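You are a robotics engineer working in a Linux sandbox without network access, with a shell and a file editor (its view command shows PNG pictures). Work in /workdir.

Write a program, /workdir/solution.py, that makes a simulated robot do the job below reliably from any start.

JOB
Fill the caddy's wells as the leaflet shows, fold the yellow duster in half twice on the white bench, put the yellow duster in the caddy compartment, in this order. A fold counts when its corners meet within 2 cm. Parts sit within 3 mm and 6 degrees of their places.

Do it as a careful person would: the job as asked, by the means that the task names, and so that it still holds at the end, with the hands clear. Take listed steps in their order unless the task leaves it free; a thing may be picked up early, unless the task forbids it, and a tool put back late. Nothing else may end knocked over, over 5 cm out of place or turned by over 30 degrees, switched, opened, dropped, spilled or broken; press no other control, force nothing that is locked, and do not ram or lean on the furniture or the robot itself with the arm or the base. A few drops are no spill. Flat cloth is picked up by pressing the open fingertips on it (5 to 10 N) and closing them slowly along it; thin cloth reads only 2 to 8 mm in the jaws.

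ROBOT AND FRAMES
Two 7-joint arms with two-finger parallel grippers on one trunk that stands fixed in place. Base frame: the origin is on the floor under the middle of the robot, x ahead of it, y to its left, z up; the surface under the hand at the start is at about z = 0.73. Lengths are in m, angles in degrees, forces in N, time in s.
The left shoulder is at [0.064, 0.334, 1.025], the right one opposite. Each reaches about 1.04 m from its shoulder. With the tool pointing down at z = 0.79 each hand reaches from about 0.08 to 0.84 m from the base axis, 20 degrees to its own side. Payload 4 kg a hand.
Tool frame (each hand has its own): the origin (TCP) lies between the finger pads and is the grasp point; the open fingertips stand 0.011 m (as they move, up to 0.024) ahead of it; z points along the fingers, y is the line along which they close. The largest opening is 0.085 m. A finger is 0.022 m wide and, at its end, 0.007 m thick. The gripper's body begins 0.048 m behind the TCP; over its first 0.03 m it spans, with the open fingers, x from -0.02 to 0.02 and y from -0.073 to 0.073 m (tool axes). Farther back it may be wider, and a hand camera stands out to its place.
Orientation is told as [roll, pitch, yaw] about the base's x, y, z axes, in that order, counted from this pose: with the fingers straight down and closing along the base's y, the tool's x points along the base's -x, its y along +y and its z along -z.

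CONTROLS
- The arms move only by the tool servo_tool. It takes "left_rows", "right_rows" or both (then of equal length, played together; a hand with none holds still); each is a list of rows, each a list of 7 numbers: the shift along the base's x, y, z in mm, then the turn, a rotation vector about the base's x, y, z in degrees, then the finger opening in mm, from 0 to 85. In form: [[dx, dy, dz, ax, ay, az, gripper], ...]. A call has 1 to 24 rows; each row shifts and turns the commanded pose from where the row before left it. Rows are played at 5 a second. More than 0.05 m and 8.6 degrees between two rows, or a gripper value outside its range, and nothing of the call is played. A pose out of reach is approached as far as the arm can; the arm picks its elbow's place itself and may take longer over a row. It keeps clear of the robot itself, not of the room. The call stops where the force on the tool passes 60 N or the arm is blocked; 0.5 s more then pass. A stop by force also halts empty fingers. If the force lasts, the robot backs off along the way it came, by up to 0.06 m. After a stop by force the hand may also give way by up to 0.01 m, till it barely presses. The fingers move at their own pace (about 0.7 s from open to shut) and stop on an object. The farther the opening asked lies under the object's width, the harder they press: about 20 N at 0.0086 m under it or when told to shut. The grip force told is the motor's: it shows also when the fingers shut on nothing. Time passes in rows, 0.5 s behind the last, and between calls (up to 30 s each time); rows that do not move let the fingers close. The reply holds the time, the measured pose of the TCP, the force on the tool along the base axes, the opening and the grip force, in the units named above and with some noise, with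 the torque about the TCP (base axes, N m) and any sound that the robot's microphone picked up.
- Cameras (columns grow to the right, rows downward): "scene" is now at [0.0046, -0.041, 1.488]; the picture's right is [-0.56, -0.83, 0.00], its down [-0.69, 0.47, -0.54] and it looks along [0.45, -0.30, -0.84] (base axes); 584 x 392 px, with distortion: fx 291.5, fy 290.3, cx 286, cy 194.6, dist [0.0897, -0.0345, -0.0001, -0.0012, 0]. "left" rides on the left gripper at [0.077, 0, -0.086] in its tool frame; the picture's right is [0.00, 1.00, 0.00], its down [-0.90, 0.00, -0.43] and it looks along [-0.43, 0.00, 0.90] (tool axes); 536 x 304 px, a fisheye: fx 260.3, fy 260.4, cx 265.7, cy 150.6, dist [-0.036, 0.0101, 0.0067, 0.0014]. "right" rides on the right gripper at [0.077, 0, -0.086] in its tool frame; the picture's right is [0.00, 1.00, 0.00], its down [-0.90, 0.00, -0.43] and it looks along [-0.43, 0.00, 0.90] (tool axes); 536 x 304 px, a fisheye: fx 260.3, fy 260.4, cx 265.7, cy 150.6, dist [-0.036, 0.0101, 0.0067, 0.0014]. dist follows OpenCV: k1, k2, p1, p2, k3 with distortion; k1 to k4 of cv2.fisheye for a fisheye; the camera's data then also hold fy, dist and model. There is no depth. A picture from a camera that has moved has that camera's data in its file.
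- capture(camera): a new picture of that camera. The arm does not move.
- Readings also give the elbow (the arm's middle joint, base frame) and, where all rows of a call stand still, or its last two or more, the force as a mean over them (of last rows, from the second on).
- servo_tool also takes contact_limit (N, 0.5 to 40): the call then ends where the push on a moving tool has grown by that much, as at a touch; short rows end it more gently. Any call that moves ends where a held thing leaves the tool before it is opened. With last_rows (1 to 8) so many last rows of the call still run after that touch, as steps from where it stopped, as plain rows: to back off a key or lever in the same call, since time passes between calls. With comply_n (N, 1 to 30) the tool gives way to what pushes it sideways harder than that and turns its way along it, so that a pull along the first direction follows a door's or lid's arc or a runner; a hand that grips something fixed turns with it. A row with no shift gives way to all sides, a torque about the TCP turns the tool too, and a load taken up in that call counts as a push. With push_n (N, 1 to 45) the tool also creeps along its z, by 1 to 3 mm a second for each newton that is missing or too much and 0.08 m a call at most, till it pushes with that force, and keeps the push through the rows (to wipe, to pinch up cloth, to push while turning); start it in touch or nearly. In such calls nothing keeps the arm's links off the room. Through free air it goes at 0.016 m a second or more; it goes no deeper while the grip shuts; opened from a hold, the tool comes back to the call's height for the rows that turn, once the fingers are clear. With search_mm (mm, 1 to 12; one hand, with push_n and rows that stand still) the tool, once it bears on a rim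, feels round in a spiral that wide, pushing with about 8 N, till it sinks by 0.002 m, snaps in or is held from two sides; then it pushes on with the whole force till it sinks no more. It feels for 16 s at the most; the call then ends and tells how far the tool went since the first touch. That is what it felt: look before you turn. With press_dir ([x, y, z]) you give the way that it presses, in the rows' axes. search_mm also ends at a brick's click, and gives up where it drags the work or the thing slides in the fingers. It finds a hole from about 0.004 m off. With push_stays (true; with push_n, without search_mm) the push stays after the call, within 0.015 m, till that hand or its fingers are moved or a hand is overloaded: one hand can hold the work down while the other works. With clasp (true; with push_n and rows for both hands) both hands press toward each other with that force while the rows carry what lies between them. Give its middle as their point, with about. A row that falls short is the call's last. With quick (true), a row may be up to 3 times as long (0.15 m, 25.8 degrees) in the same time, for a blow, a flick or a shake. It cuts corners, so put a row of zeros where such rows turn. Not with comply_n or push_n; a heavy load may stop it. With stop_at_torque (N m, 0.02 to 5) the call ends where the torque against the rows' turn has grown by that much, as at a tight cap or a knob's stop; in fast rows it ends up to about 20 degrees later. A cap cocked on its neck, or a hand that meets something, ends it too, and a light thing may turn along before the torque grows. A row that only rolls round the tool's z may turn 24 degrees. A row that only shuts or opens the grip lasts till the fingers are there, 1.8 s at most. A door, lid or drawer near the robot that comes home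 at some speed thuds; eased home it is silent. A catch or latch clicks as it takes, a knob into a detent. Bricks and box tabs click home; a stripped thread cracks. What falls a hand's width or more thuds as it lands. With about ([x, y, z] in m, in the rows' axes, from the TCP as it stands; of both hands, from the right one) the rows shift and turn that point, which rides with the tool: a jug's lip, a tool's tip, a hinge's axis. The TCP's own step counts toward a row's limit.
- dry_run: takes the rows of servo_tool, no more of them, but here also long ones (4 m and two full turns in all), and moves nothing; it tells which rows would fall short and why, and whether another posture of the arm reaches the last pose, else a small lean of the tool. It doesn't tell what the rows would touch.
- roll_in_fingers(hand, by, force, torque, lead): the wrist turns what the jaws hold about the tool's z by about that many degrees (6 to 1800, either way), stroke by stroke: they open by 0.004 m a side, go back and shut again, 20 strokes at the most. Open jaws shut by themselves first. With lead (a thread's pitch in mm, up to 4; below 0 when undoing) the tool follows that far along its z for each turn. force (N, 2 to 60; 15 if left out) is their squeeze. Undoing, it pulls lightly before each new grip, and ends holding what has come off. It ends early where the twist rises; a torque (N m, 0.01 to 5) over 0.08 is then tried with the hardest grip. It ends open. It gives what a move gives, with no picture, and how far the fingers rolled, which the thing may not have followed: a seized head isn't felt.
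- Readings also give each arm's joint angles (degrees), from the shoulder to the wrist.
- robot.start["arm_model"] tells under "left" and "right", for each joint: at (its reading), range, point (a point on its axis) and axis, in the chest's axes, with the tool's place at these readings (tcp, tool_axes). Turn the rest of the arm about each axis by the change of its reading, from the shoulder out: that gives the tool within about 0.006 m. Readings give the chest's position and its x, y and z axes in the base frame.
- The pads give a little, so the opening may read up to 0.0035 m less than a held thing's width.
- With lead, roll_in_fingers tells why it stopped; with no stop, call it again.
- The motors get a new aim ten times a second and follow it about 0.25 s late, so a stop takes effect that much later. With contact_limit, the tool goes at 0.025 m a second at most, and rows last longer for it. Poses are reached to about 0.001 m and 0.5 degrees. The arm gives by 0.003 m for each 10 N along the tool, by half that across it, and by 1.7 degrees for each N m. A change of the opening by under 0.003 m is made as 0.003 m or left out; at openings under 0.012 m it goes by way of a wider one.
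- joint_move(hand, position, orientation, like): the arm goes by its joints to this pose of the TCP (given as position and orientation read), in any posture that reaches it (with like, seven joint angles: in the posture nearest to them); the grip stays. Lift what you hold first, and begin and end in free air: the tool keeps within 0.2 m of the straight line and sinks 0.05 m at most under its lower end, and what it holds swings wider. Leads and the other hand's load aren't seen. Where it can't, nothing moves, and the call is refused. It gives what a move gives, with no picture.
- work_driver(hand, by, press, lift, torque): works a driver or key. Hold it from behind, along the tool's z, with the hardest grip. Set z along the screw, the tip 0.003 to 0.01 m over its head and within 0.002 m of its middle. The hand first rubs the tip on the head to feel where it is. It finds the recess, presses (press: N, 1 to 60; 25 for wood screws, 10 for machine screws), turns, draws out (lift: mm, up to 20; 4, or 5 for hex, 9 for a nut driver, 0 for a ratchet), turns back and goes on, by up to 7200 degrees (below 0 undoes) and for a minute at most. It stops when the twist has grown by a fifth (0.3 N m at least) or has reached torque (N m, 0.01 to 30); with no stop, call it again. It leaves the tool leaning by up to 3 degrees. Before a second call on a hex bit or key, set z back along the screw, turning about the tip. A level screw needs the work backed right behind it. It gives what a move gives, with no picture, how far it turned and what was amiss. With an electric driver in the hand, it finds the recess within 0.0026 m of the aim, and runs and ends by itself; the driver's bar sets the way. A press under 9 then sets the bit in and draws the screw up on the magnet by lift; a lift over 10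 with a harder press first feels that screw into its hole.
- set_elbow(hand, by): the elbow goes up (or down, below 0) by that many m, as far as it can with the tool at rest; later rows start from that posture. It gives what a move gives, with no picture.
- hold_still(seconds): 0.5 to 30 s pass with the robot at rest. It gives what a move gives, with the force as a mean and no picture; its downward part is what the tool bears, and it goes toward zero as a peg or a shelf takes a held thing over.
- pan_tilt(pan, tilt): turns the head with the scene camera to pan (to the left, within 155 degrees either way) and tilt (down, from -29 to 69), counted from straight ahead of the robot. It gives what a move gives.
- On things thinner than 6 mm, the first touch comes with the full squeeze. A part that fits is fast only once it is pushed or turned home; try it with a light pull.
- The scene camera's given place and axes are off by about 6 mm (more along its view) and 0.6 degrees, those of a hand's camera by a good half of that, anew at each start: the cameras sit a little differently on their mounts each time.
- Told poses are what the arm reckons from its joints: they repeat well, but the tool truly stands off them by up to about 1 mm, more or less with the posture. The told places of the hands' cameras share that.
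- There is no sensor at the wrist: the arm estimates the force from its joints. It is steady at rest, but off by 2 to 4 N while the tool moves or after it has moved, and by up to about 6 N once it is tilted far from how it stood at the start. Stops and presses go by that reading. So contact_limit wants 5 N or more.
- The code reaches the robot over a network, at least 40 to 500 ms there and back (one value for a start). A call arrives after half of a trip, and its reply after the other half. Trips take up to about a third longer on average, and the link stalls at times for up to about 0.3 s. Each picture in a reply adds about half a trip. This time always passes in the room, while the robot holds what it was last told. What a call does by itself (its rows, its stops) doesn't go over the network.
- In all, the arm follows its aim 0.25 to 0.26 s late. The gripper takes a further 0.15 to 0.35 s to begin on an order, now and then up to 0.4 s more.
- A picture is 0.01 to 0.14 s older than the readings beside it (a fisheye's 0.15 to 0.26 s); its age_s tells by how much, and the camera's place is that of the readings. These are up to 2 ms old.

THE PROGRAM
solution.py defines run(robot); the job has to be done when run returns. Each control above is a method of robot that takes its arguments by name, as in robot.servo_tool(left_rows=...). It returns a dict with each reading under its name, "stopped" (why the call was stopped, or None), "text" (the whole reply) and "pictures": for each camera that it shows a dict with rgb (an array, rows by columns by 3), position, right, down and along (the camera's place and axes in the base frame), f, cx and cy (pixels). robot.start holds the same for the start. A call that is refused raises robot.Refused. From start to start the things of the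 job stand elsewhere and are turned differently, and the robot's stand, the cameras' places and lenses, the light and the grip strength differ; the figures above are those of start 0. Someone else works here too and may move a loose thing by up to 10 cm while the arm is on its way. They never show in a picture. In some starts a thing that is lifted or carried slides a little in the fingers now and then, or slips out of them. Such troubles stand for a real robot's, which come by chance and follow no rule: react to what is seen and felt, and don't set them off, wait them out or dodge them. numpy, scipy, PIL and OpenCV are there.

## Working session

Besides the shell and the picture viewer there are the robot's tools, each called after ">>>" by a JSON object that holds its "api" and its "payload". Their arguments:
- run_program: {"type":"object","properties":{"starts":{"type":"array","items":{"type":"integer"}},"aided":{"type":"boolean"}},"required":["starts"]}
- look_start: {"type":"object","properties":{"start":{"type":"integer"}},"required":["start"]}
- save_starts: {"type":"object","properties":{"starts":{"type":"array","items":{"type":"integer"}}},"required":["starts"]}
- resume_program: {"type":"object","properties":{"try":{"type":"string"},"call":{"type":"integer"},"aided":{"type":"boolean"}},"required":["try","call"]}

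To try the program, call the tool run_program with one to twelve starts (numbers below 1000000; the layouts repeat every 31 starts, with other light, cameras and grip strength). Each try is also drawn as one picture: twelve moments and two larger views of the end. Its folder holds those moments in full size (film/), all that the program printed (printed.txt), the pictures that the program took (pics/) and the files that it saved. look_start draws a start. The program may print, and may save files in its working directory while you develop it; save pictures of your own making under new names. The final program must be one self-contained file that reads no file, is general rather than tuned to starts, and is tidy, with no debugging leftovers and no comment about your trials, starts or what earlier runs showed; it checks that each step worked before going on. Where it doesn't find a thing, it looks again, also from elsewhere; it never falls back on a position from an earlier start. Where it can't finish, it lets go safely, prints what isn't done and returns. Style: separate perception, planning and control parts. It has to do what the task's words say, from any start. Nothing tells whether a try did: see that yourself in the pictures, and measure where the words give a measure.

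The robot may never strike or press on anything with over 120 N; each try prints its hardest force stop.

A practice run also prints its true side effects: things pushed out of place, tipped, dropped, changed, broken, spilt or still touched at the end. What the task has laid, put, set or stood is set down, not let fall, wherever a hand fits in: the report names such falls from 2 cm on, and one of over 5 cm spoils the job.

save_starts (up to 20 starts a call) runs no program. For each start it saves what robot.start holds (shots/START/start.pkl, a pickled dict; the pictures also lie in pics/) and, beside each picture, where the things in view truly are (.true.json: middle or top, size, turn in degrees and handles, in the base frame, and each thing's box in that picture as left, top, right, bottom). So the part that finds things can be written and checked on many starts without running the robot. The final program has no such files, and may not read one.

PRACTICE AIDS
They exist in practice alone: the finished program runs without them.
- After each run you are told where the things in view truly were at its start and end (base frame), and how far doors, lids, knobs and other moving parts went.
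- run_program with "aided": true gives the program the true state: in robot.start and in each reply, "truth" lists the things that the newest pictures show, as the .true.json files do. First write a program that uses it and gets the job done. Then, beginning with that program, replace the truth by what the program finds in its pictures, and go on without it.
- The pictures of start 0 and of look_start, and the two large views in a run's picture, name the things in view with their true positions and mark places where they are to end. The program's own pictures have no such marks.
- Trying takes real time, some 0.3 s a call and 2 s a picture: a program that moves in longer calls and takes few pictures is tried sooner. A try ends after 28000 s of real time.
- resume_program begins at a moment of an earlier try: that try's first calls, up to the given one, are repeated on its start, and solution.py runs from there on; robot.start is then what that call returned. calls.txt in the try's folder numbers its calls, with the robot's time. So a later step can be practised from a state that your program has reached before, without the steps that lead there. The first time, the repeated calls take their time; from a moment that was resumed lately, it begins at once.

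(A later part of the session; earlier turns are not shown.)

```bash
cd /workdir && cp solution.py tmp/final_056.py && sed -n 1,700p solution.py
```

```text
"""Fill the caddy's wells as the leaflet shows, fold the duster twice and stow it."""

import copy
import functools
import itertools
from collections import namedtuple

import cv2
import numpy as np
from scipy import ndimage, optimize
from scipy.spatial.transform import Rotation


# --------------------------------------------------------------------------------------
# Geometry
# --------------------------------------------------------------------------------------

UP = np.array([0.0, 0.0, 1.0])
Pose = namedtuple("Pose", "p R")


def unit(v):
    v = np.asarray(v, float)
    return v / np.maximum(np.linalg.norm(v, axis=-1, keepdims=True), 1e-12)


def length(v):
    return np.linalg.norm(v, axis=-1)


def level(point, height=0.0):
    """The same place at another height."""
    point = np.asarray(point, float)
    return np.concatenate([point[..., :2], np.full(point.shape[:-1] + (1,), height)], axis=-1)


def wrap(angle):
    return (angle + np.pi) % (2 * np.pi) - np.pi


def heading(v):
    return np.arctan2(v[1], v[0])


def along(angle):
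    return np.stack([np.cos(angle), np.sin(angle), np.zeros_like(angle)], axis=-1)


def turn(vector):
    return Rotation.from_rotvec(vector).as_matrix()


def turn_vector(R):
    return Rotation.from_matrix(R).as_rotvec()


def upright(x, y, z, yaw):
    return Pose(np.array([x, y, z], float), turn(UP * yaw))


def place(frame, local):
    """Points of a frame, told in the frame that it stands in."""
    return frame.p + np.asarray(local, float) @ frame.R.T


def local_to(frame, points):
    return (np.asarray(points, float) - frame.p) @ frame.R


def compose(outer, inner):
    return Pose(place(outer, inner.p), outer.R @ inner.R)


def inverse(frame):
    return Pose(-frame.p @ frame.R, frame.R.T)


def moved(pose, by):
    return Pose(pose.p + by, pose.R)


def lattice(*axes):
    """All points of a grid, the first axis running down the rows."""
    return np.stack(np.meshgrid(*map(np.atleast_1d, axes), indexing="ij"), axis=-1).squeeze()


def circle(centre, radius, count):
    """Points and tangents of a level circle, anticlockwise from above."""
    spokes = along(np.linspace(0, 2 * np.pi, count, endpoint=False))
    return centre + radius * spokes, np.cross(UP, spokes)


def segment(start, end, count):
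    start, end = np.asarray(start, float), np.asarray(end, float)
    shares = (np.arange(count)[:, None] + 0.5) / count
    return start + shares * (end - start), np.tile(unit(end - start), (count, 1))


def polygon(corners, count):
    return joined(segment(a, b, count) for a, b in zip(corners, np.roll(corners, -1, axis=0)))


def rectangle(x_range, y_range, z=0.0):
    (x0, x1), (y0, y1) = x_range, y_range
    return np.array([[x0, y0, z], [x1, y0, z], [x1, y1, z], [x0, y1, z]])


def within(frame, ranges, points, margin=0.0):
    """Which points lie over a rectangle of a frame, or within a margin of it."""
    local, (lows, highs) = local_to(frame, points)[..., :2], np.transpose(ranges)
    return np.all((local > lows - margin) & (local < highs + margin), axis=-1)


def joined(curves):
    return tuple(np.concatenate(column) for column in zip(*curves))


# --------------------------------------------------------------------------------------
# The robot's shape and reach
# --------------------------------------------------------------------------------------

HANDS = ("left", "right")
OTHER = {"left": "right", "right": "left"}
SIDE = {"left": 1, "right": -1}
SHOULDER = {"left": np.array([0.06, 0.33, 1.025]), "right": np.array([0.06, -0.33, 1.025])}
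ROBOT_PLATE, ROBOT_PLATE_TOP = ((-0.1, 0.17), (-0.465, 0.465)), 0.74
UPPER_ARM, FOREARM, WRIST_BACK = 0.421, 0.314, 0.31
STRETCH = (0.28, 0.703)
CLEAR_OF_CHEST = 0.2
ROLL_LIMIT = np.radians(158)
WIDE_OPEN = 0.085
FINGER_HALF_WIDTH = 0.011


def fingertip(opening):
    """How far the fingertips stand ahead of the TCP."""
    return np.sqrt(0.0575 ** 2 - (opening / 2 - 0.0057) ** 2) - 0.033


def hand_links(opening):
    """The hand as four-sided prisms in the tool frame, each as two faces of four corners."""
    y, z = opening / 2, fingertip(opening)
    swing = np.arcsin((y - 0.0057) / 0.0575)
    ky, kz = 0.0306 + 0.0317 * np.sin(swing + 1.0), -0.0835 + 0.0317 * np.cos(swing + 1.0)
    finger = [
        (0.011, [(y, z), (y + 0.007, z), (y + 0.007, z - 0.04), (y, z - 0.04)]),
        (0.008, [(y, z - 0.006), (y + 0.012, z - 0.006), (y + 0.017, z - 0.04), (y, z - 0.04)]),
        (0.014, [(y + 0.002, z - 0.038), (y + 0.029, z - 0.043), (y + 0.029, z - 0.058), (y + 0.002, z - 0.058)]),
        (0.014, [(y + 0.020, z - 0.055), (y + 0.031, z - 0.046), (ky + 0.008, kz + 0.003), (ky - 0.006, kz - 0.006)]),
        (0.020, [(y + 0.001, z - 0.039), (y + 0.014, z - 0.042), (0.024, -0.080), (0.005, -0.074)]),
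    ]
    links = [[[(x, side * v, w) for v, w in section] for x in (-half, half)]
             for half, section in finger for side in (-1, 1)]
    blocks = [((-0.038, 0.038), 0.043, -0.066), ((0.03, 0.105), 0.027, -0.06)]
    links += [[rectangle(xs, (-half, half), w) for w in (front, -0.13)] for xs, half, front in blocks]
    return np.array(links)


@functools.lru_cache(maxsize=None)
def hand_skin(opening):
    """Points on the hand and the wrist, close enough together that no part fits between them."""
    points = [circle(UP * z, 0.048, 18)[0] for z in np.arange(-0.07, -0.37, -0.03)]
    for one, other in hand_links(opening):
        for k in range(4):
            for a, b in ((one[k], one[k - 1]), (other[k], other[k - 1]), (one[k], other[k]), (one[k], other[k - 1])):
                points.append(np.linspace(a, b, int(length(b - a) / 0.011) + 2))
    return np.unique(np.concatenate(points).round(4), axis=0)


def tool_frame(side, tilt=0.0):
    """Fingers down with the camera toward `side`; a positive tilt (degrees) points them that way too."""
    x, tilt = unit(level(side)), np.radians(tilt)
    return np.column_stack([x * np.cos(tilt) + UP * np.sin(tilt), np.cross(x, UP),
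                            x * np.sin(tilt) - UP * np.cos(tilt)])


def swing_and_twist(R):
    """The turn that leans the tool out of the vertical, and the heading of its camera."""
    axis = np.cross(-UP, R[:, 2])
    swing = unit(axis) * np.arctan2(length(axis), -R[2, 2])
    return swing, heading(turn(-swing) @ R[:, 0])


def lean_of(pose):
    """By how many degrees the fingers lean out of the vertical."""
    return np.degrees(length(swing_and_twist(pose.R)[0]))


def shoulder_to_wrist(hand, pose):
    return pose.p - WRIST_BACK * pose.R[:, 2] - SHOULDER[hand]


def wrist_roll(hand, pose):
    return wrap(swing_and_twist(pose.R)[1] - heading(shoulder_to_wrist(hand, pose)))


def wrist_bend(hand, pose):
    """The least that the wrist is bent, in degrees, wherever the elbow is. Where this passes 0, the wrist may flip over."""
    arm = shoulder_to_wrist(hand, pose)
    forearm = (arm @ arm + FOREARM ** 2 - UPPER_ARM ** 2) / (2 * length(arm) * FOREARM)
    return np.degrees(np.arccos(pose.R[:, 2] @ unit(arm)) - np.arccos(np.clip(forearm, -1, 1)))


def in_reach(hand, pose):
    return STRETCH[0] <= length(shoulder_to_wrist(hand, pose)) <= STRETCH[1]


def can_take(hand, pose):
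    return in_reach(hand, pose) and abs(wrist_roll(hand, pose)) < ROLL_LIMIT


def leaned_into_reach(hand, point, R, local=(0.0, 0.0, 0.0)):
    """The pose that puts a point of the tool on `point`, leaning from R no more than the reach asks."""
    pose = Pose(point - R @ local, R)
    arm = shoulder_to_wrist(hand, pose)
    axis = unit(np.cross(R[:, 2], arm)) * (1 if length(arm) > STRETCH[1] else -1)
    for lean in np.radians(np.arange(0.5, 60, 0.5)):
        if in_reach(hand, pose):
            break
        leaned = turn(axis * lean) @ R
        pose = Pose(point - leaned @ local, leaned)
    return pose


# --------------------------------------------------------------------------------------
# The things of the job. Each has a frame with x toward its back, y to its left and z up.
# Colours are told as shares of the bench's white.
# --------------------------------------------------------------------------------------

BENCH_TOP = 0.73
BENCH_DEPTH, BENCH_WIDTH = 0.60, 0.73
BOARD_TOP = BENCH_TOP + 0.009
BOARD = ((-0.165, 0.165), (-0.13, 0.13))

CADDY_TOP = BOARD_TOP + 0.026
CADDY_FLOOR = CADDY_TOP - 0.020
CADDY_SIDE = 0.24
CADDY_TOP_FACE = ((-0.12, 0.12), (-0.12, 0.12))
COMPARTMENT = ((-0.1121, 0.0606), (-0.1123, 0.1123))
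Well = namedtuple("Well", "centre radius")
WELLS = [Well(np.array([0.0921, y, 0.0]), radius) for y, radius in
         ((0.090, 0.0208), (0.038, 0.0158), (-0.010, 0.0158), (-0.054, 0.0138), (-0.096, 0.0118))]
WELL_DEPTH = 0.018
WOOD = (0.80, 0.62, 0.44)

LEAFLET_WIDTH, LEAFLET_HEIGHT, LEAFLET_LEAN = 0.42, 0.30, np.radians(28)
PLAN_SIDE, PLAN_CENTRE = 0.093, (-0.152, 0.067)
PLAN_BROWN = (0.60, 0.44, 0.29)

DUSTER_SIDE = 0.25
YELLOW = (0.88, 0.72, 0.23)

WHITE, CHARCOAL, STEEL, PURPLE = (0.9, 0.9, 0.9), (0.24, 0.24, 0.25), (0.62, 0.62, 0.6), (0.5, 0.33, 0.52)
ORANGE, BLUE, GREEN = (0.86, 0.45, 0.15), (0.22, 0.35, 0.62), (0.15, 0.29, 0.2)
RED, BRISTLE, SHADED_WHITE = (0.5, 0.15, 0.15), (0.4, 0.32, 0.26), (0.7, 0.68, 0.65)

# A part is round. Its frame stands on the middle of its foot, with the label toward -x.
# profile: (radius, height) from the foot up; bands: (up to this height, colour); label: (from, to, colour);
# waist: the height at which it is best taken when it lies.
Part = namedtuple("Part", "name profile bands label waist")
LABEL_ARC = np.radians(140)
BOTTLE = ((0.0137, 0.0), (0.015, 0.001), (0.015, 0.0526), (0.0137, 0.0558), (0.0086, 0.0621), (0.0084, 0.0753))
POT = ((0.0185, 0.0), (0.02, 0.001), (0.02, 0.0314), (0.0207, 0.0317), (0.0207, 0.0416), (0.0191, 0.0436))
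TUBE = ((0.013, 0.0), (0.0133, 0.068))
BRUSH = ((0.0105, 0.0), (0.011, 0.040), (0.0102, 0.047), (0.0136, 0.0643), (0.011, 0.0692))
PARTS = (
    Part("green wax pot", POT, ((0.032, GREEN), (1.0, CHARCOAL)), (0.010, 0.0256, WHITE), 0.034),
    Part("orange polish bottle", BOTTLE, ((1.0, ORANGE),), (0.022, 0.040, WHITE), 0.034),
    Part("blue polish bottle", BOTTLE, ((1.0, BLUE),), (0.022, 0.040, WHITE), 0.034),
    Part("white swab tube", TUBE, ((0.067, SHADED_WHITE), (1.0, WHITE)), (0.0425, 0.045, PURPLE), 0.038),
    Part("red buffing brush", BRUSH, ((0.039, RED), (0.047, STEEL), (1.0, BRISTLE)), None, 0.029),
)


def height_of(part):
    return part.profile[-1][1]


def radius_of(part, height=None):
    """The part's radius at a height, or else its largest."""
    radii, heights = np.transpose(part.profile)
    return radii.max() if height is None else np.interp(height, heights, radii, left=0.0, right=0.0)


def stub_of(part, depth=WELL_DEPTH):
    """What shows of a part that stands this deep in a well."""
    return part._replace(profile=((radius_of(part, depth), depth), *(ring for ring in part.profile if ring[1] > depth)))


def middle_of(part, pose):
    return place(pose, UP * height_of(part) / 2)


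def is_white(part):
    return part.bands[-1][1] == WHITE


def colour_of(part, height):
    return next(colour for top, colour in part.bands if height <= top)


@functools.lru_cache(maxsize=None)
def part_skin(part, spacing=0.0025):
    heights = np.linspace(part.profile[0][1], height_of(part), int(height_of(part) / spacing) + 1)
    rings = [(z, radius_of(part, z)) for z in heights]
    rings += [(z, r) for z in heights[[0, -1]] for r in np.arange(0, radius_of(part, z), spacing)]
    return np.concatenate([circle(UP * z, r, int(2 * np.pi * r / spacing) + 1)[0] for z, r in rings])


class Scene:
    """Where the things were last seen. `filled` lists the parts that stand in the wells, in the wells' order."""

    def __init__(self, bench, caddy, leaflet):
        self.bench, self.caddy, self.leaflet = bench, caddy, leaflet
        self.board = None
        self.parts, self.filled = {}, []

    def missing(self):
        return [part for part in PARTS if part not in self.parts]

    def empty_wells(self):
        return range(len(self.filled), len(WELLS))

    def seat(self, index):
        """The pose of a part that stands in this well."""
        return Pose(level(place(self.caddy, WELLS[index].centre), CADDY_TOP - WELL_DEPTH), self.caddy.R)

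    def next_seat(self):
        return self.seat(len(self.filled))

    def move_caddy(self, caddy):
        self.caddy = caddy
        self.parts.update({part: self.seat(index) for index, part in enumerate(self.filled)})

    def bodies(self, without=()):
        """Points on what shows of each part."""
        return [place(pose, part_skin(stub_of(part) if part in self.filled else part, 0.008))
                for part, pose in self.parts.items() if part not in without]

    def ground(self, points, margin=0.0):
        """The height of the bench, the board or the caddy at these points, or within a margin of them."""
        height = np.where(True if self.board is None else within(self.board, BOARD, points, margin), BOARD_TOP, BENCH_TOP)
        height = np.where(within(self.caddy, CADDY_TOP_FACE, points, margin), CADDY_TOP, height)
        return np.where(within(self.caddy, COMPARTMENT, points, -margin), CADDY_FLOOR, height)


# --------------------------------------------------------------------------------------
# Perception: pictures and edges
# --------------------------------------------------------------------------------------

GAMMA = 2.2


class View:
    """A white-balanced picture with its camera. Pixels that show the hand are not valid."""

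    def __init__(self, picture, tool=None, opening=0.0, mount=(0.0,) * 6):
        u, _, v = np.linalg.svd(np.array([picture["right"], picture["down"], picture["along"]], float).T)
        self.told = Pose(np.array(picture["position"], float), u @ v)
        self.focal = np.array([picture["f"], picture.get("fy", picture["f"])])
        self.centre = np.array([picture["cx"], picture["cy"]])
        self.distortion = np.array(picture.get("dist", (0.0,) * 5), float)
        self.fisheye = picture.get("model") == "fisheye"
        self.tool, self.opening = tool, opening
        self.camera = self.mounted(mount).camera
        rgb = np.asarray(picture["rgb"], np.float32)
        self.valid = self._valid_pixels(rgb)
        colour = rgb / self._white(rgb)
        self.colour = np.where(rgb > 250, colour.max(axis=2, keepdims=True), colour)
        slopes = length(cv2.Sobel(self.colour, -1, 1, 0) / 8)
        self.grain = np.median(slopes[(self.valid > 0) & (rgb.max(axis=2) < 250) & (self.colour.max(axis=2) > 0.45)])

    def _valid_pixels(self, rgb):
        valid = (cv2.blur(rgb.max(axis=2), (3, 3)) > 6).astype(np.uint8)
        if self.tool is not None:
            for link in hand_links(self.opening)[:-2]:
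                faces = [polygon(face, 12)[0] for face in link] + [link.reshape(-1, 3)]
                cv2.fillConvexPoly(valid, self._hull(place(self.tool, np.concatenate(faces))), 0)
        return cv2.erode(valid, np.ones((7, 7), np.uint8), borderValue=0).astype(np.float32)

    def _hull(self, points):
< truncated lines 382-414 >
...f project(self, points):
        x, y, z = np.moveaxis(local_to(self.camera, points), -1, 0)
        if self.fisheye:
            radius = np.hypot(x, y) + 1e-12
            angle = np.arctan2(radius, z)
            gain = angle * np.polyval([*self.distortion[3::-1], 1.0], angle ** 2) / radius
            return np.stack([x * gain, y * gain], axis=-1) * self.focal + self.centre
        depth = np.maximum(z, 0.4 * np.hypot(x, y) + 1e-6)
        x, y = x / depth, y / depth
        k1, k2, p1, p2, k3 = self.distortion
        square = x * x + y * y
        gain = np.polyval([k3, k2, k1, 1.0], np.minimum(square, 1.8))
        bent = [x * gain + 2 * p1 * x * y + p2 * (square + 2 * x * x),
                y * gain + 2 * p2 * x * y + p1 * (square + 2 * y * y)]
        return np.stack(bent, axis=-1) * self.focal + self.centre

    def at(self, image, pixels):
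        """An image of this view, read between its pixels."""
        rows = pixels.astype(np.float32).reshape(len(pixels), -1, 2)
        values = cv2.remap(image, rows, None, cv2.INTER_LINEAR)
        return values.reshape(pixels.shape[:-1] + image.shape[2:])

    def sample(self, image, points):
        """An image of this view at points of the room, and whether the view shows them."""
        pixels = self.project(points)
        return self.at(image, pixels), self.at(self.valid, pixels) > 0.99


Outline = namedtuple("Outline", "view points tangents change")
Fit = namedtuple("Fit", "values hits shown")


def placed_outline(view, frame, curve, change=None):
    """A curve of a thing, with the inside on its left as seen; `change` is the colour step outward."""
    return Outline(view, place(frame, curve[0]), curve[1] @ frame.R.T, change)


def find_edges(outline, reach):
    """For each point of an outline: the edge nearby, the way across it and how clear it is."""
    view = outline.view
    pixels = view.project(outline.points)
    forward = unit(view.project(outline.points + 1e-4 * outline.tangents) - pixels)
    outward = np.column_stack([-forward[:, 1], forward[:, 0]])
    offsets = np.arange(-reach - 1.5, reach + 1.51, 0.5)
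    spots = (pixels[:, None, None] + offsets[:, None, None] * outward[:, None, None]
             + np.array([-1.0, 0.0, 1.0])[:, None] * forward[:, None, None])
    light = (view.at(view.colour, spots) ** GAMMA).mean(axis=2)
    profile = light / (GAMMA * (light.mean(axis=1, keepdims=True) + 0.01) ** (1 - 1 / GAMMA))
    slope = ndimage.gaussian_filter1d(profile, 1.2, axis=1, order=1, mode="nearest") * 2
    slope = length(slope) if outline.change is None else slope @ unit(outline.change)
    slope = slope[:, 2:-2] * (view.at(view.valid, spots[:, 2:-2, 1]) > 0.99)
    offsets = offsets[2:-2]
    before, here, after = slope[:, :-2], slope[:, 1:-1], slope[:, 2:]
    peaks = (here > before) & (here >= after) & (before != 0) & (after != 0)
    best = np.argmax(peaks * here * np.exp(-0.5 * (offsets[1:-1] / reach) ** 2), axis=1)
    before, here, after, peak = (a[np.arange(len(best)), best] for a in (before, here, after, peaks))
    offset = offsets[1:-1][best] + 0.25 * (after - before) / np.maximum(2 * here - before - after, 1e-6) * peak
    clarity = np.clip((here * peak - 0.004 - 1.6 * view.grain) / 0.04, 0, 1)
    return pixels + offset[:, None] * outward, outward, clarity, view.at(view.valid, pixels) > 0.99


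def fit_outlines(model, guess, spread, reaches=(6, 3, 2, 2)):
    """The values, about `spread` from the guess, for which the model's outlines lie on edges.

    With them, for each outline, how many of its points found an edge and how many were in view.
    """
    guess, spread = np.array(guess, float), np.array(spread, float)
    values = guess.copy()
    for reach in reaches:
        outlines = model(values)
        edges, outward, clarity, shown = joined(find_edges(line, reach) for line in outlines if len(line.points))

        def misses(trial):
            pixels = np.concatenate([line.view.project(line.points) for line in model(trial)])
            return np.sum((pixels - edges) * outward, axis=1)

        miss = misses(values)
        slopes = np.column_stack([(misses(values + step) - miss) * 100 for step in np.diag(spread / 100)])
        step = np.zeros(len(values))
        for _ in range(6):
            weighted = slopes.T * clarity / (1 + ((miss + slopes @ step) / (0.25 * reach)) ** 2) ** 2
            step = -np.linalg.solve(weighted @ slopes + np.eye(len(step)), weighted @ miss + (values - guess) / spread)
        values += step * spread
        miss += slopes @ step
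    owner = np.repeat(np.arange(len(outlines)), [len(line.points) for line in outlines])
    hits = (abs(miss) < 0.8) & (clarity > 0.1)
    return Fit(values, np.bincount(owner, hits, len(outlines)), np.bincount(owner, shown, len(outlines)))


def share_found(fit, which=slice(None)):
    """The share of these outlines of a fit that lies on edges."""
    return fit.hits[which].sum() / max(fit.shown[which].sum(), 12)


def tint(colour):
    """Brightness and two axes of hue, on a scale of ratios."""
    return np.log(np.asarray(colour, np.float32) + 0.06) @ np.float32(
        [[1 / 3, 0.707, 0.408], [1 / 3, -0.707, 0.408], [1 / 3, 0.0, -0.816]])


def likeness(colours, reference, shade=0.35):
    """From 0 to 1: how well colours match a reference, allowing for shading and for the camera."""
    wanted = tint(reference)
    strength, hue = length(wanted[1:]), unit(wanted[1:] + 1e-6)
    off = tint(colours) - wanted
    return np.exp(-0.5 * ((off[..., 0] / shade) ** 2
                          + (off[..., 1:] @ hue / (0.05 + 0.22 * strength)) ** 2
                          + (off[..., 1:] @ [-hue[1], hue[0]] / (0.05 + 0.06 * strength)) ** 2)).astype(np.float32)


class Grid:
    """A level grid of square cells over part of a frame."""

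    def __init__(self, frame, x_range, y_range, cell):
        self.frame, self.cell = Pose(level(frame.p), frame.R), cell
        self.corner = np.array([x_range[0], y_range[0]])
        self.local = lattice(np.arange(*x_range, cell), np.arange(*y_range, cell), 0.0)
        self.points = place(self.frame, self.local)
        self.shape = self.points.shape[:2]

    def cells(self, points):
        index = np.round((local_to(self.frame, points)[..., :2] - self.corner) / self.cell).astype(int)
        return tuple(np.moveaxis(np.clip(index, 0, np.array(self.shape) - 1), -1, 0))

    def paint(self, views, images, height, unseen=0.0):
        """The mean of the views' images at this height, or map of heights."""
        total, count = np.zeros(self.shape, np.float32), np.zeros(self.shape, np.float32)
        for view, image in zip(views, images):
            values, shown = view.sample(image, self.points + np.multiply.outer(height, UP))
            total += values * shown
            count += shown
        return np.where(count > 0, total / np.maximum(count, 1), unseen).astype(np.float32)

    def match(self, layer, marks, weights, yaw=0.0):
        """For a pattern of weighted marks set on each cell in turn, its sum over the layer."""
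        offsets = np.round((marks @ turn(UP * yaw).T @ self.frame.R)[:, :2] / self.cell).astype(int)
        half = abs(offsets).max()
        kernel = np.zeros((2 * half + 1,) * 2, np.float32)
        np.add.at(kernel, tuple((offsets + half).T), weights)
        return cv2.filter2D(layer, -1, kernel, borderType=cv2.BORDER_REPLICATE)

    def best(self, scores):
        """Of score maps keyed by yaw, the highest score with its place and yaw."""
        yaw = max(scores, key=lambda key: scores[key].max())
        cell = np.unravel_index(np.argmax(scores[yaw]), self.shape)
        return float(scores[yaw][cell]), self.points[cell], yaw


def contrast_marks(curve, gap):
    """Marks that score the step down from just inside a level curve to just outside it."""
    points, tangents = curve
    outward = np.cross(tangents, UP) * gap
    return np.concatenate([points - outward, points + outward]), np.repeat([1.0, -1.0], len(points)) / len(points)


# --------------------------------------------------------------------------------------
# Perception: bench, leaflet and caddy
# --------------------------------------------------------------------------------------

ROBOT = upright(0.0, 0.0, 0.0, 0.0)


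def bench_rim():
    """The bench's left, near and right edges."""
    a, b, c, d = rectangle((-BENCH_DEPTH / 2, BENCH_DEPTH / 2 - 0.08), (-BENCH_WIDTH / 2, BENCH_WIDTH / 2))
    return joined([segment(c, d, 50), segment(d, a, 70), segment(a, b, 50)])


def refine_bench(views, bench, reaches):
    def model(v):
        return [placed_outline(view, upright(v[0], v[1], BENCH_TOP, v[2]), bench_rim(), (-1, -1, -1)) for view in views]

    x, y, yaw = fit_outlines(model, [*bench.p[:2], heading(bench.R[:, 0])], (0.01, 0.01, 0.03), reaches).values
    return upright(x, y, BENCH_TOP, yaw)


def find_bench(views):
    grid = Grid(ROBOT, (-0.2, 1.4), (-1.1, 1.1), 0.008)
    whiteness = grid.paint(views, [np.clip(view.colour.min(axis=2), 0.4, 0.9) for view in views], BENCH_TOP, 0.5)
    marks = contrast_marks(bench_rim(), 0.016)
    score, middle, yaw = grid.best({yaw: grid.match(whiteness, *marks, yaw) for yaw in np.radians(np.arange(-90, 91, 2))})
    return refine_bench(views, upright(*middle[:2], BENCH_TOP, yaw), (5, 3, 2)) if score > 0.12 else None


def caddy_outlines(view, caddy, empty):
    """The caddy's top edges, with the rims of the wells that are empty."""
    hollows = [circle(WELLS[k].centre, WELLS[k].radius, 40) for k in empty] + [polygon(rectangle(*COMPARTMENT), 15)]
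    return [placed_outline(view, caddy, joined(hollows), WOOD), placed_outline(view, caddy, polygon(rectangle(*CADDY_TOP_FACE), 20))]


def refine_caddy(views, caddy, empty, reaches=(6, 3, 2, 2)):
    def model(v):
        return [line for view in views for line in caddy_outlines(view, upright(v[0], v[1], CADDY_TOP, v[2]), empty)]

    fit = fit_outlines(model, [*caddy.p[:2], heading(caddy.R[:, 0])], (0.005, 0.005, 0.03), reaches)
    return upright(*fit.values[:2], CADDY_TOP, fit.values[2]), fit


def calibrate(views, caddy, empty):
    """The caddy's pose and the camera's place on its mount, from views with the hand turned different ways."""
    def model(v):
        return [line for view in views for line in caddy_outlines(view.mounted(v[4:]), upright(*v[:4]), empty)]

    fit = fit_outlines(model, [*caddy.p[:2], CADDY_TOP, heading(caddy.R[:, 0])] + [0.0] * 6,
                       [0.004, 0.004, 0.0004, 0.02] + [0.003] * 3 + [0.006] * 3, (24, 18, 13, 9, 6, 4, 3, 2, 2))
    return upright(*fit.values[:2], CADDY_TOP, fit.values[3]), fit


def find_caddy(views, bench, before=None):
    """The wooden square on the bench, turned so that its dark wells lie at its back, or much as it was before."""
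    grid = Grid(bench, (-0.45, 0.35), (-0.5, 0.5), 0.004)
    wood = grid.paint(views, [likeness(view.colour, WOOD) for view in views], CADDY_TOP)
    squares = [polygon(rectangle((-half, half), (-half, half)), 30)[0] for half in (0.03, 0.07, 0.113, 0.13, 0.15)]
    weights = np.repeat([0.25, 0.25, 0.5, -0.5, -0.25], 120) / 120
    score, middle, yaw = grid.best({yaw: grid.match(wood, np.concatenate(squares), weights, yaw)
                                    for yaw in np.radians(np.arange(0, 90, 3))})
    if score < 0.25:
        return None
    yaws = yaw + np.arange(4) * np.pi / 2
    if before is not None:
        return upright(*middle[:2], CADDY_TOP, max(yaws, key=lambda yaw: along(yaw) @ before.R[:, 0]))
    grid = Grid(upright(*middle, yaw), (-0.14, 0.14), (-0.14, 0.14), 0.002)
    darkness = -grid.paint(views, [np.clip(view.colour[..., 0], 0.45, 0.85) for view in views], CADDY_TOP, 0.7)
    marks = contrast_marks(joined(circle(well.centre, well.radius - 0.002, 24) for well in WELLS), 0.006)
    near = length(grid.local) < 0.015
    _, middle, yaw = grid.best({yaw: grid.match(darkness, *marks, yaw) * near for yaw in yaws})
    return upright(*middle[:2], CADDY_TOP, yaw)


def caddy_box(caddy):
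    return place(caddy, joined(polygon(rectangle(*CADDY_TOP_FACE, z), 8) for z in (0.0, BOARD_TOP - CADDY_TOP))[0])


def find_board(views, bench, caddy):
    """The bluish board that the caddy stands on."""
    grid = Grid(Pose(caddy.p, bench.R), (-0.36, 0.36), (-0.33, 0.33), 0.004)
    blueness = [np.clip((view.colour[..., 2] / (view.colour[..., 0] + 0.02) - 1.07) / 0.05, -1, 1) for view in views]
    layer = grid.paint(views, blueness, BOARD_TOP)
    marks = lattice(*(np.arange(low + 0.002, high, 0.004) for low, high in BOARD), 0.0).reshape(-1, 3)
    _, middle, yaw = grid.best({yaw: grid.match(layer, marks, np.ones(len(marks)), yaw) - 1e6 * (length(grid.local) > 0.16)
                                for yaw in heading(bench.R[:, 0]) + np.radians(np.arange(-16, 17, 2))})

    def model(v):
        return [placed_outline(view, upright(v[0], v[1], BOARD_TOP, v[2]), polygon(rectangle(*BOARD), 40), WHITE) for view in views]

    x, y, yaw = fit_outlines(model, [*middle[:2], yaw], (0.004, 0.004, 0.02), (6, 4, 3)).values
    return upright(x, y, BOARD_TOP, yaw)


def on_leaflet(left, up):
    """Points of the leaflet's face in its frame, whose origin is the middle of its foot."""
    left, up = np.broadcast_arrays(left, up)
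    return np.stack([up * np.sin(LEAFLET_LEAN), left, up * np.cos(LEAFLET_LEAN)], axis=-1)


def plan_rim():
    corners = rectangle((-0.5, 0.5), (-0.5, 0.5)) * PLAN_SIDE
    return polygon(on_leaflet(PLAN_CENTRE[0] + corners[:, 1], PLAN_CENTRE[1] + corners[:, 0]), 12)


def refine_leaflet(views, leaflet):
    def model(v):
        return [placed_outline(view, upright(v[0], v[1], BENCH_TOP, v[2]), plan_rim(), WHITE) for view in views]

    x, y, yaw = fit_outlines(model, [*leaflet.p[:2], heading(leaflet.R[:, 0])], (0.01, 0.01, 0.01), (8, 5, 3, 2)).values
    return upright(x, y, BENCH_TOP, yaw)


def find_leaflet(views, bench):
    """The leaflet, by the brown square on it that shows the filled caddy from above."""
    spots = place(bench, lattice(np.arange(-0.02, 0.2, 0.006), np.arange(-0.15, 0.2, 0.006), 0.0))
    ring = polygon(rectangle((-1, 1), (-1, 1)), 5)[0] * PLAN_SIDE / 2
    total = np.zeros(spots.shape[:2])
    for view in views:
        brown = likeness(view.colour, PLAN_BROWN, 0.15)
        for scale, weight in ((0.4, 0.5), (0.85, 0.5), (1.2, -1.0)):
            marks = on_leaflet(PLAN_CENTRE[0] + scale * ring[:, 1], PLAN_CENTRE[1] + scale * ring[:, 0]) @ bench.R.T
            values, shown = view.sample(brown, spots[:, :, None] + marks)
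            total += weight * (values * shown).mean(axis=2)
    if total.max() < 0.3:
        return None
    return refine_leaflet(views, Pose(spots[np.unravel_index(np.argmax(total), total.shape)], bench.R))


def read_plan(views, leaflet):
    """The parts in the order of the wells, from their tops in the leaflet's view from above; None if unclear."""
    spots = np.array([circle(well.centre, well.radius / 3, 8)[0] for well in WELLS]) * PLAN_SIDE / CADDY_SIDE
```

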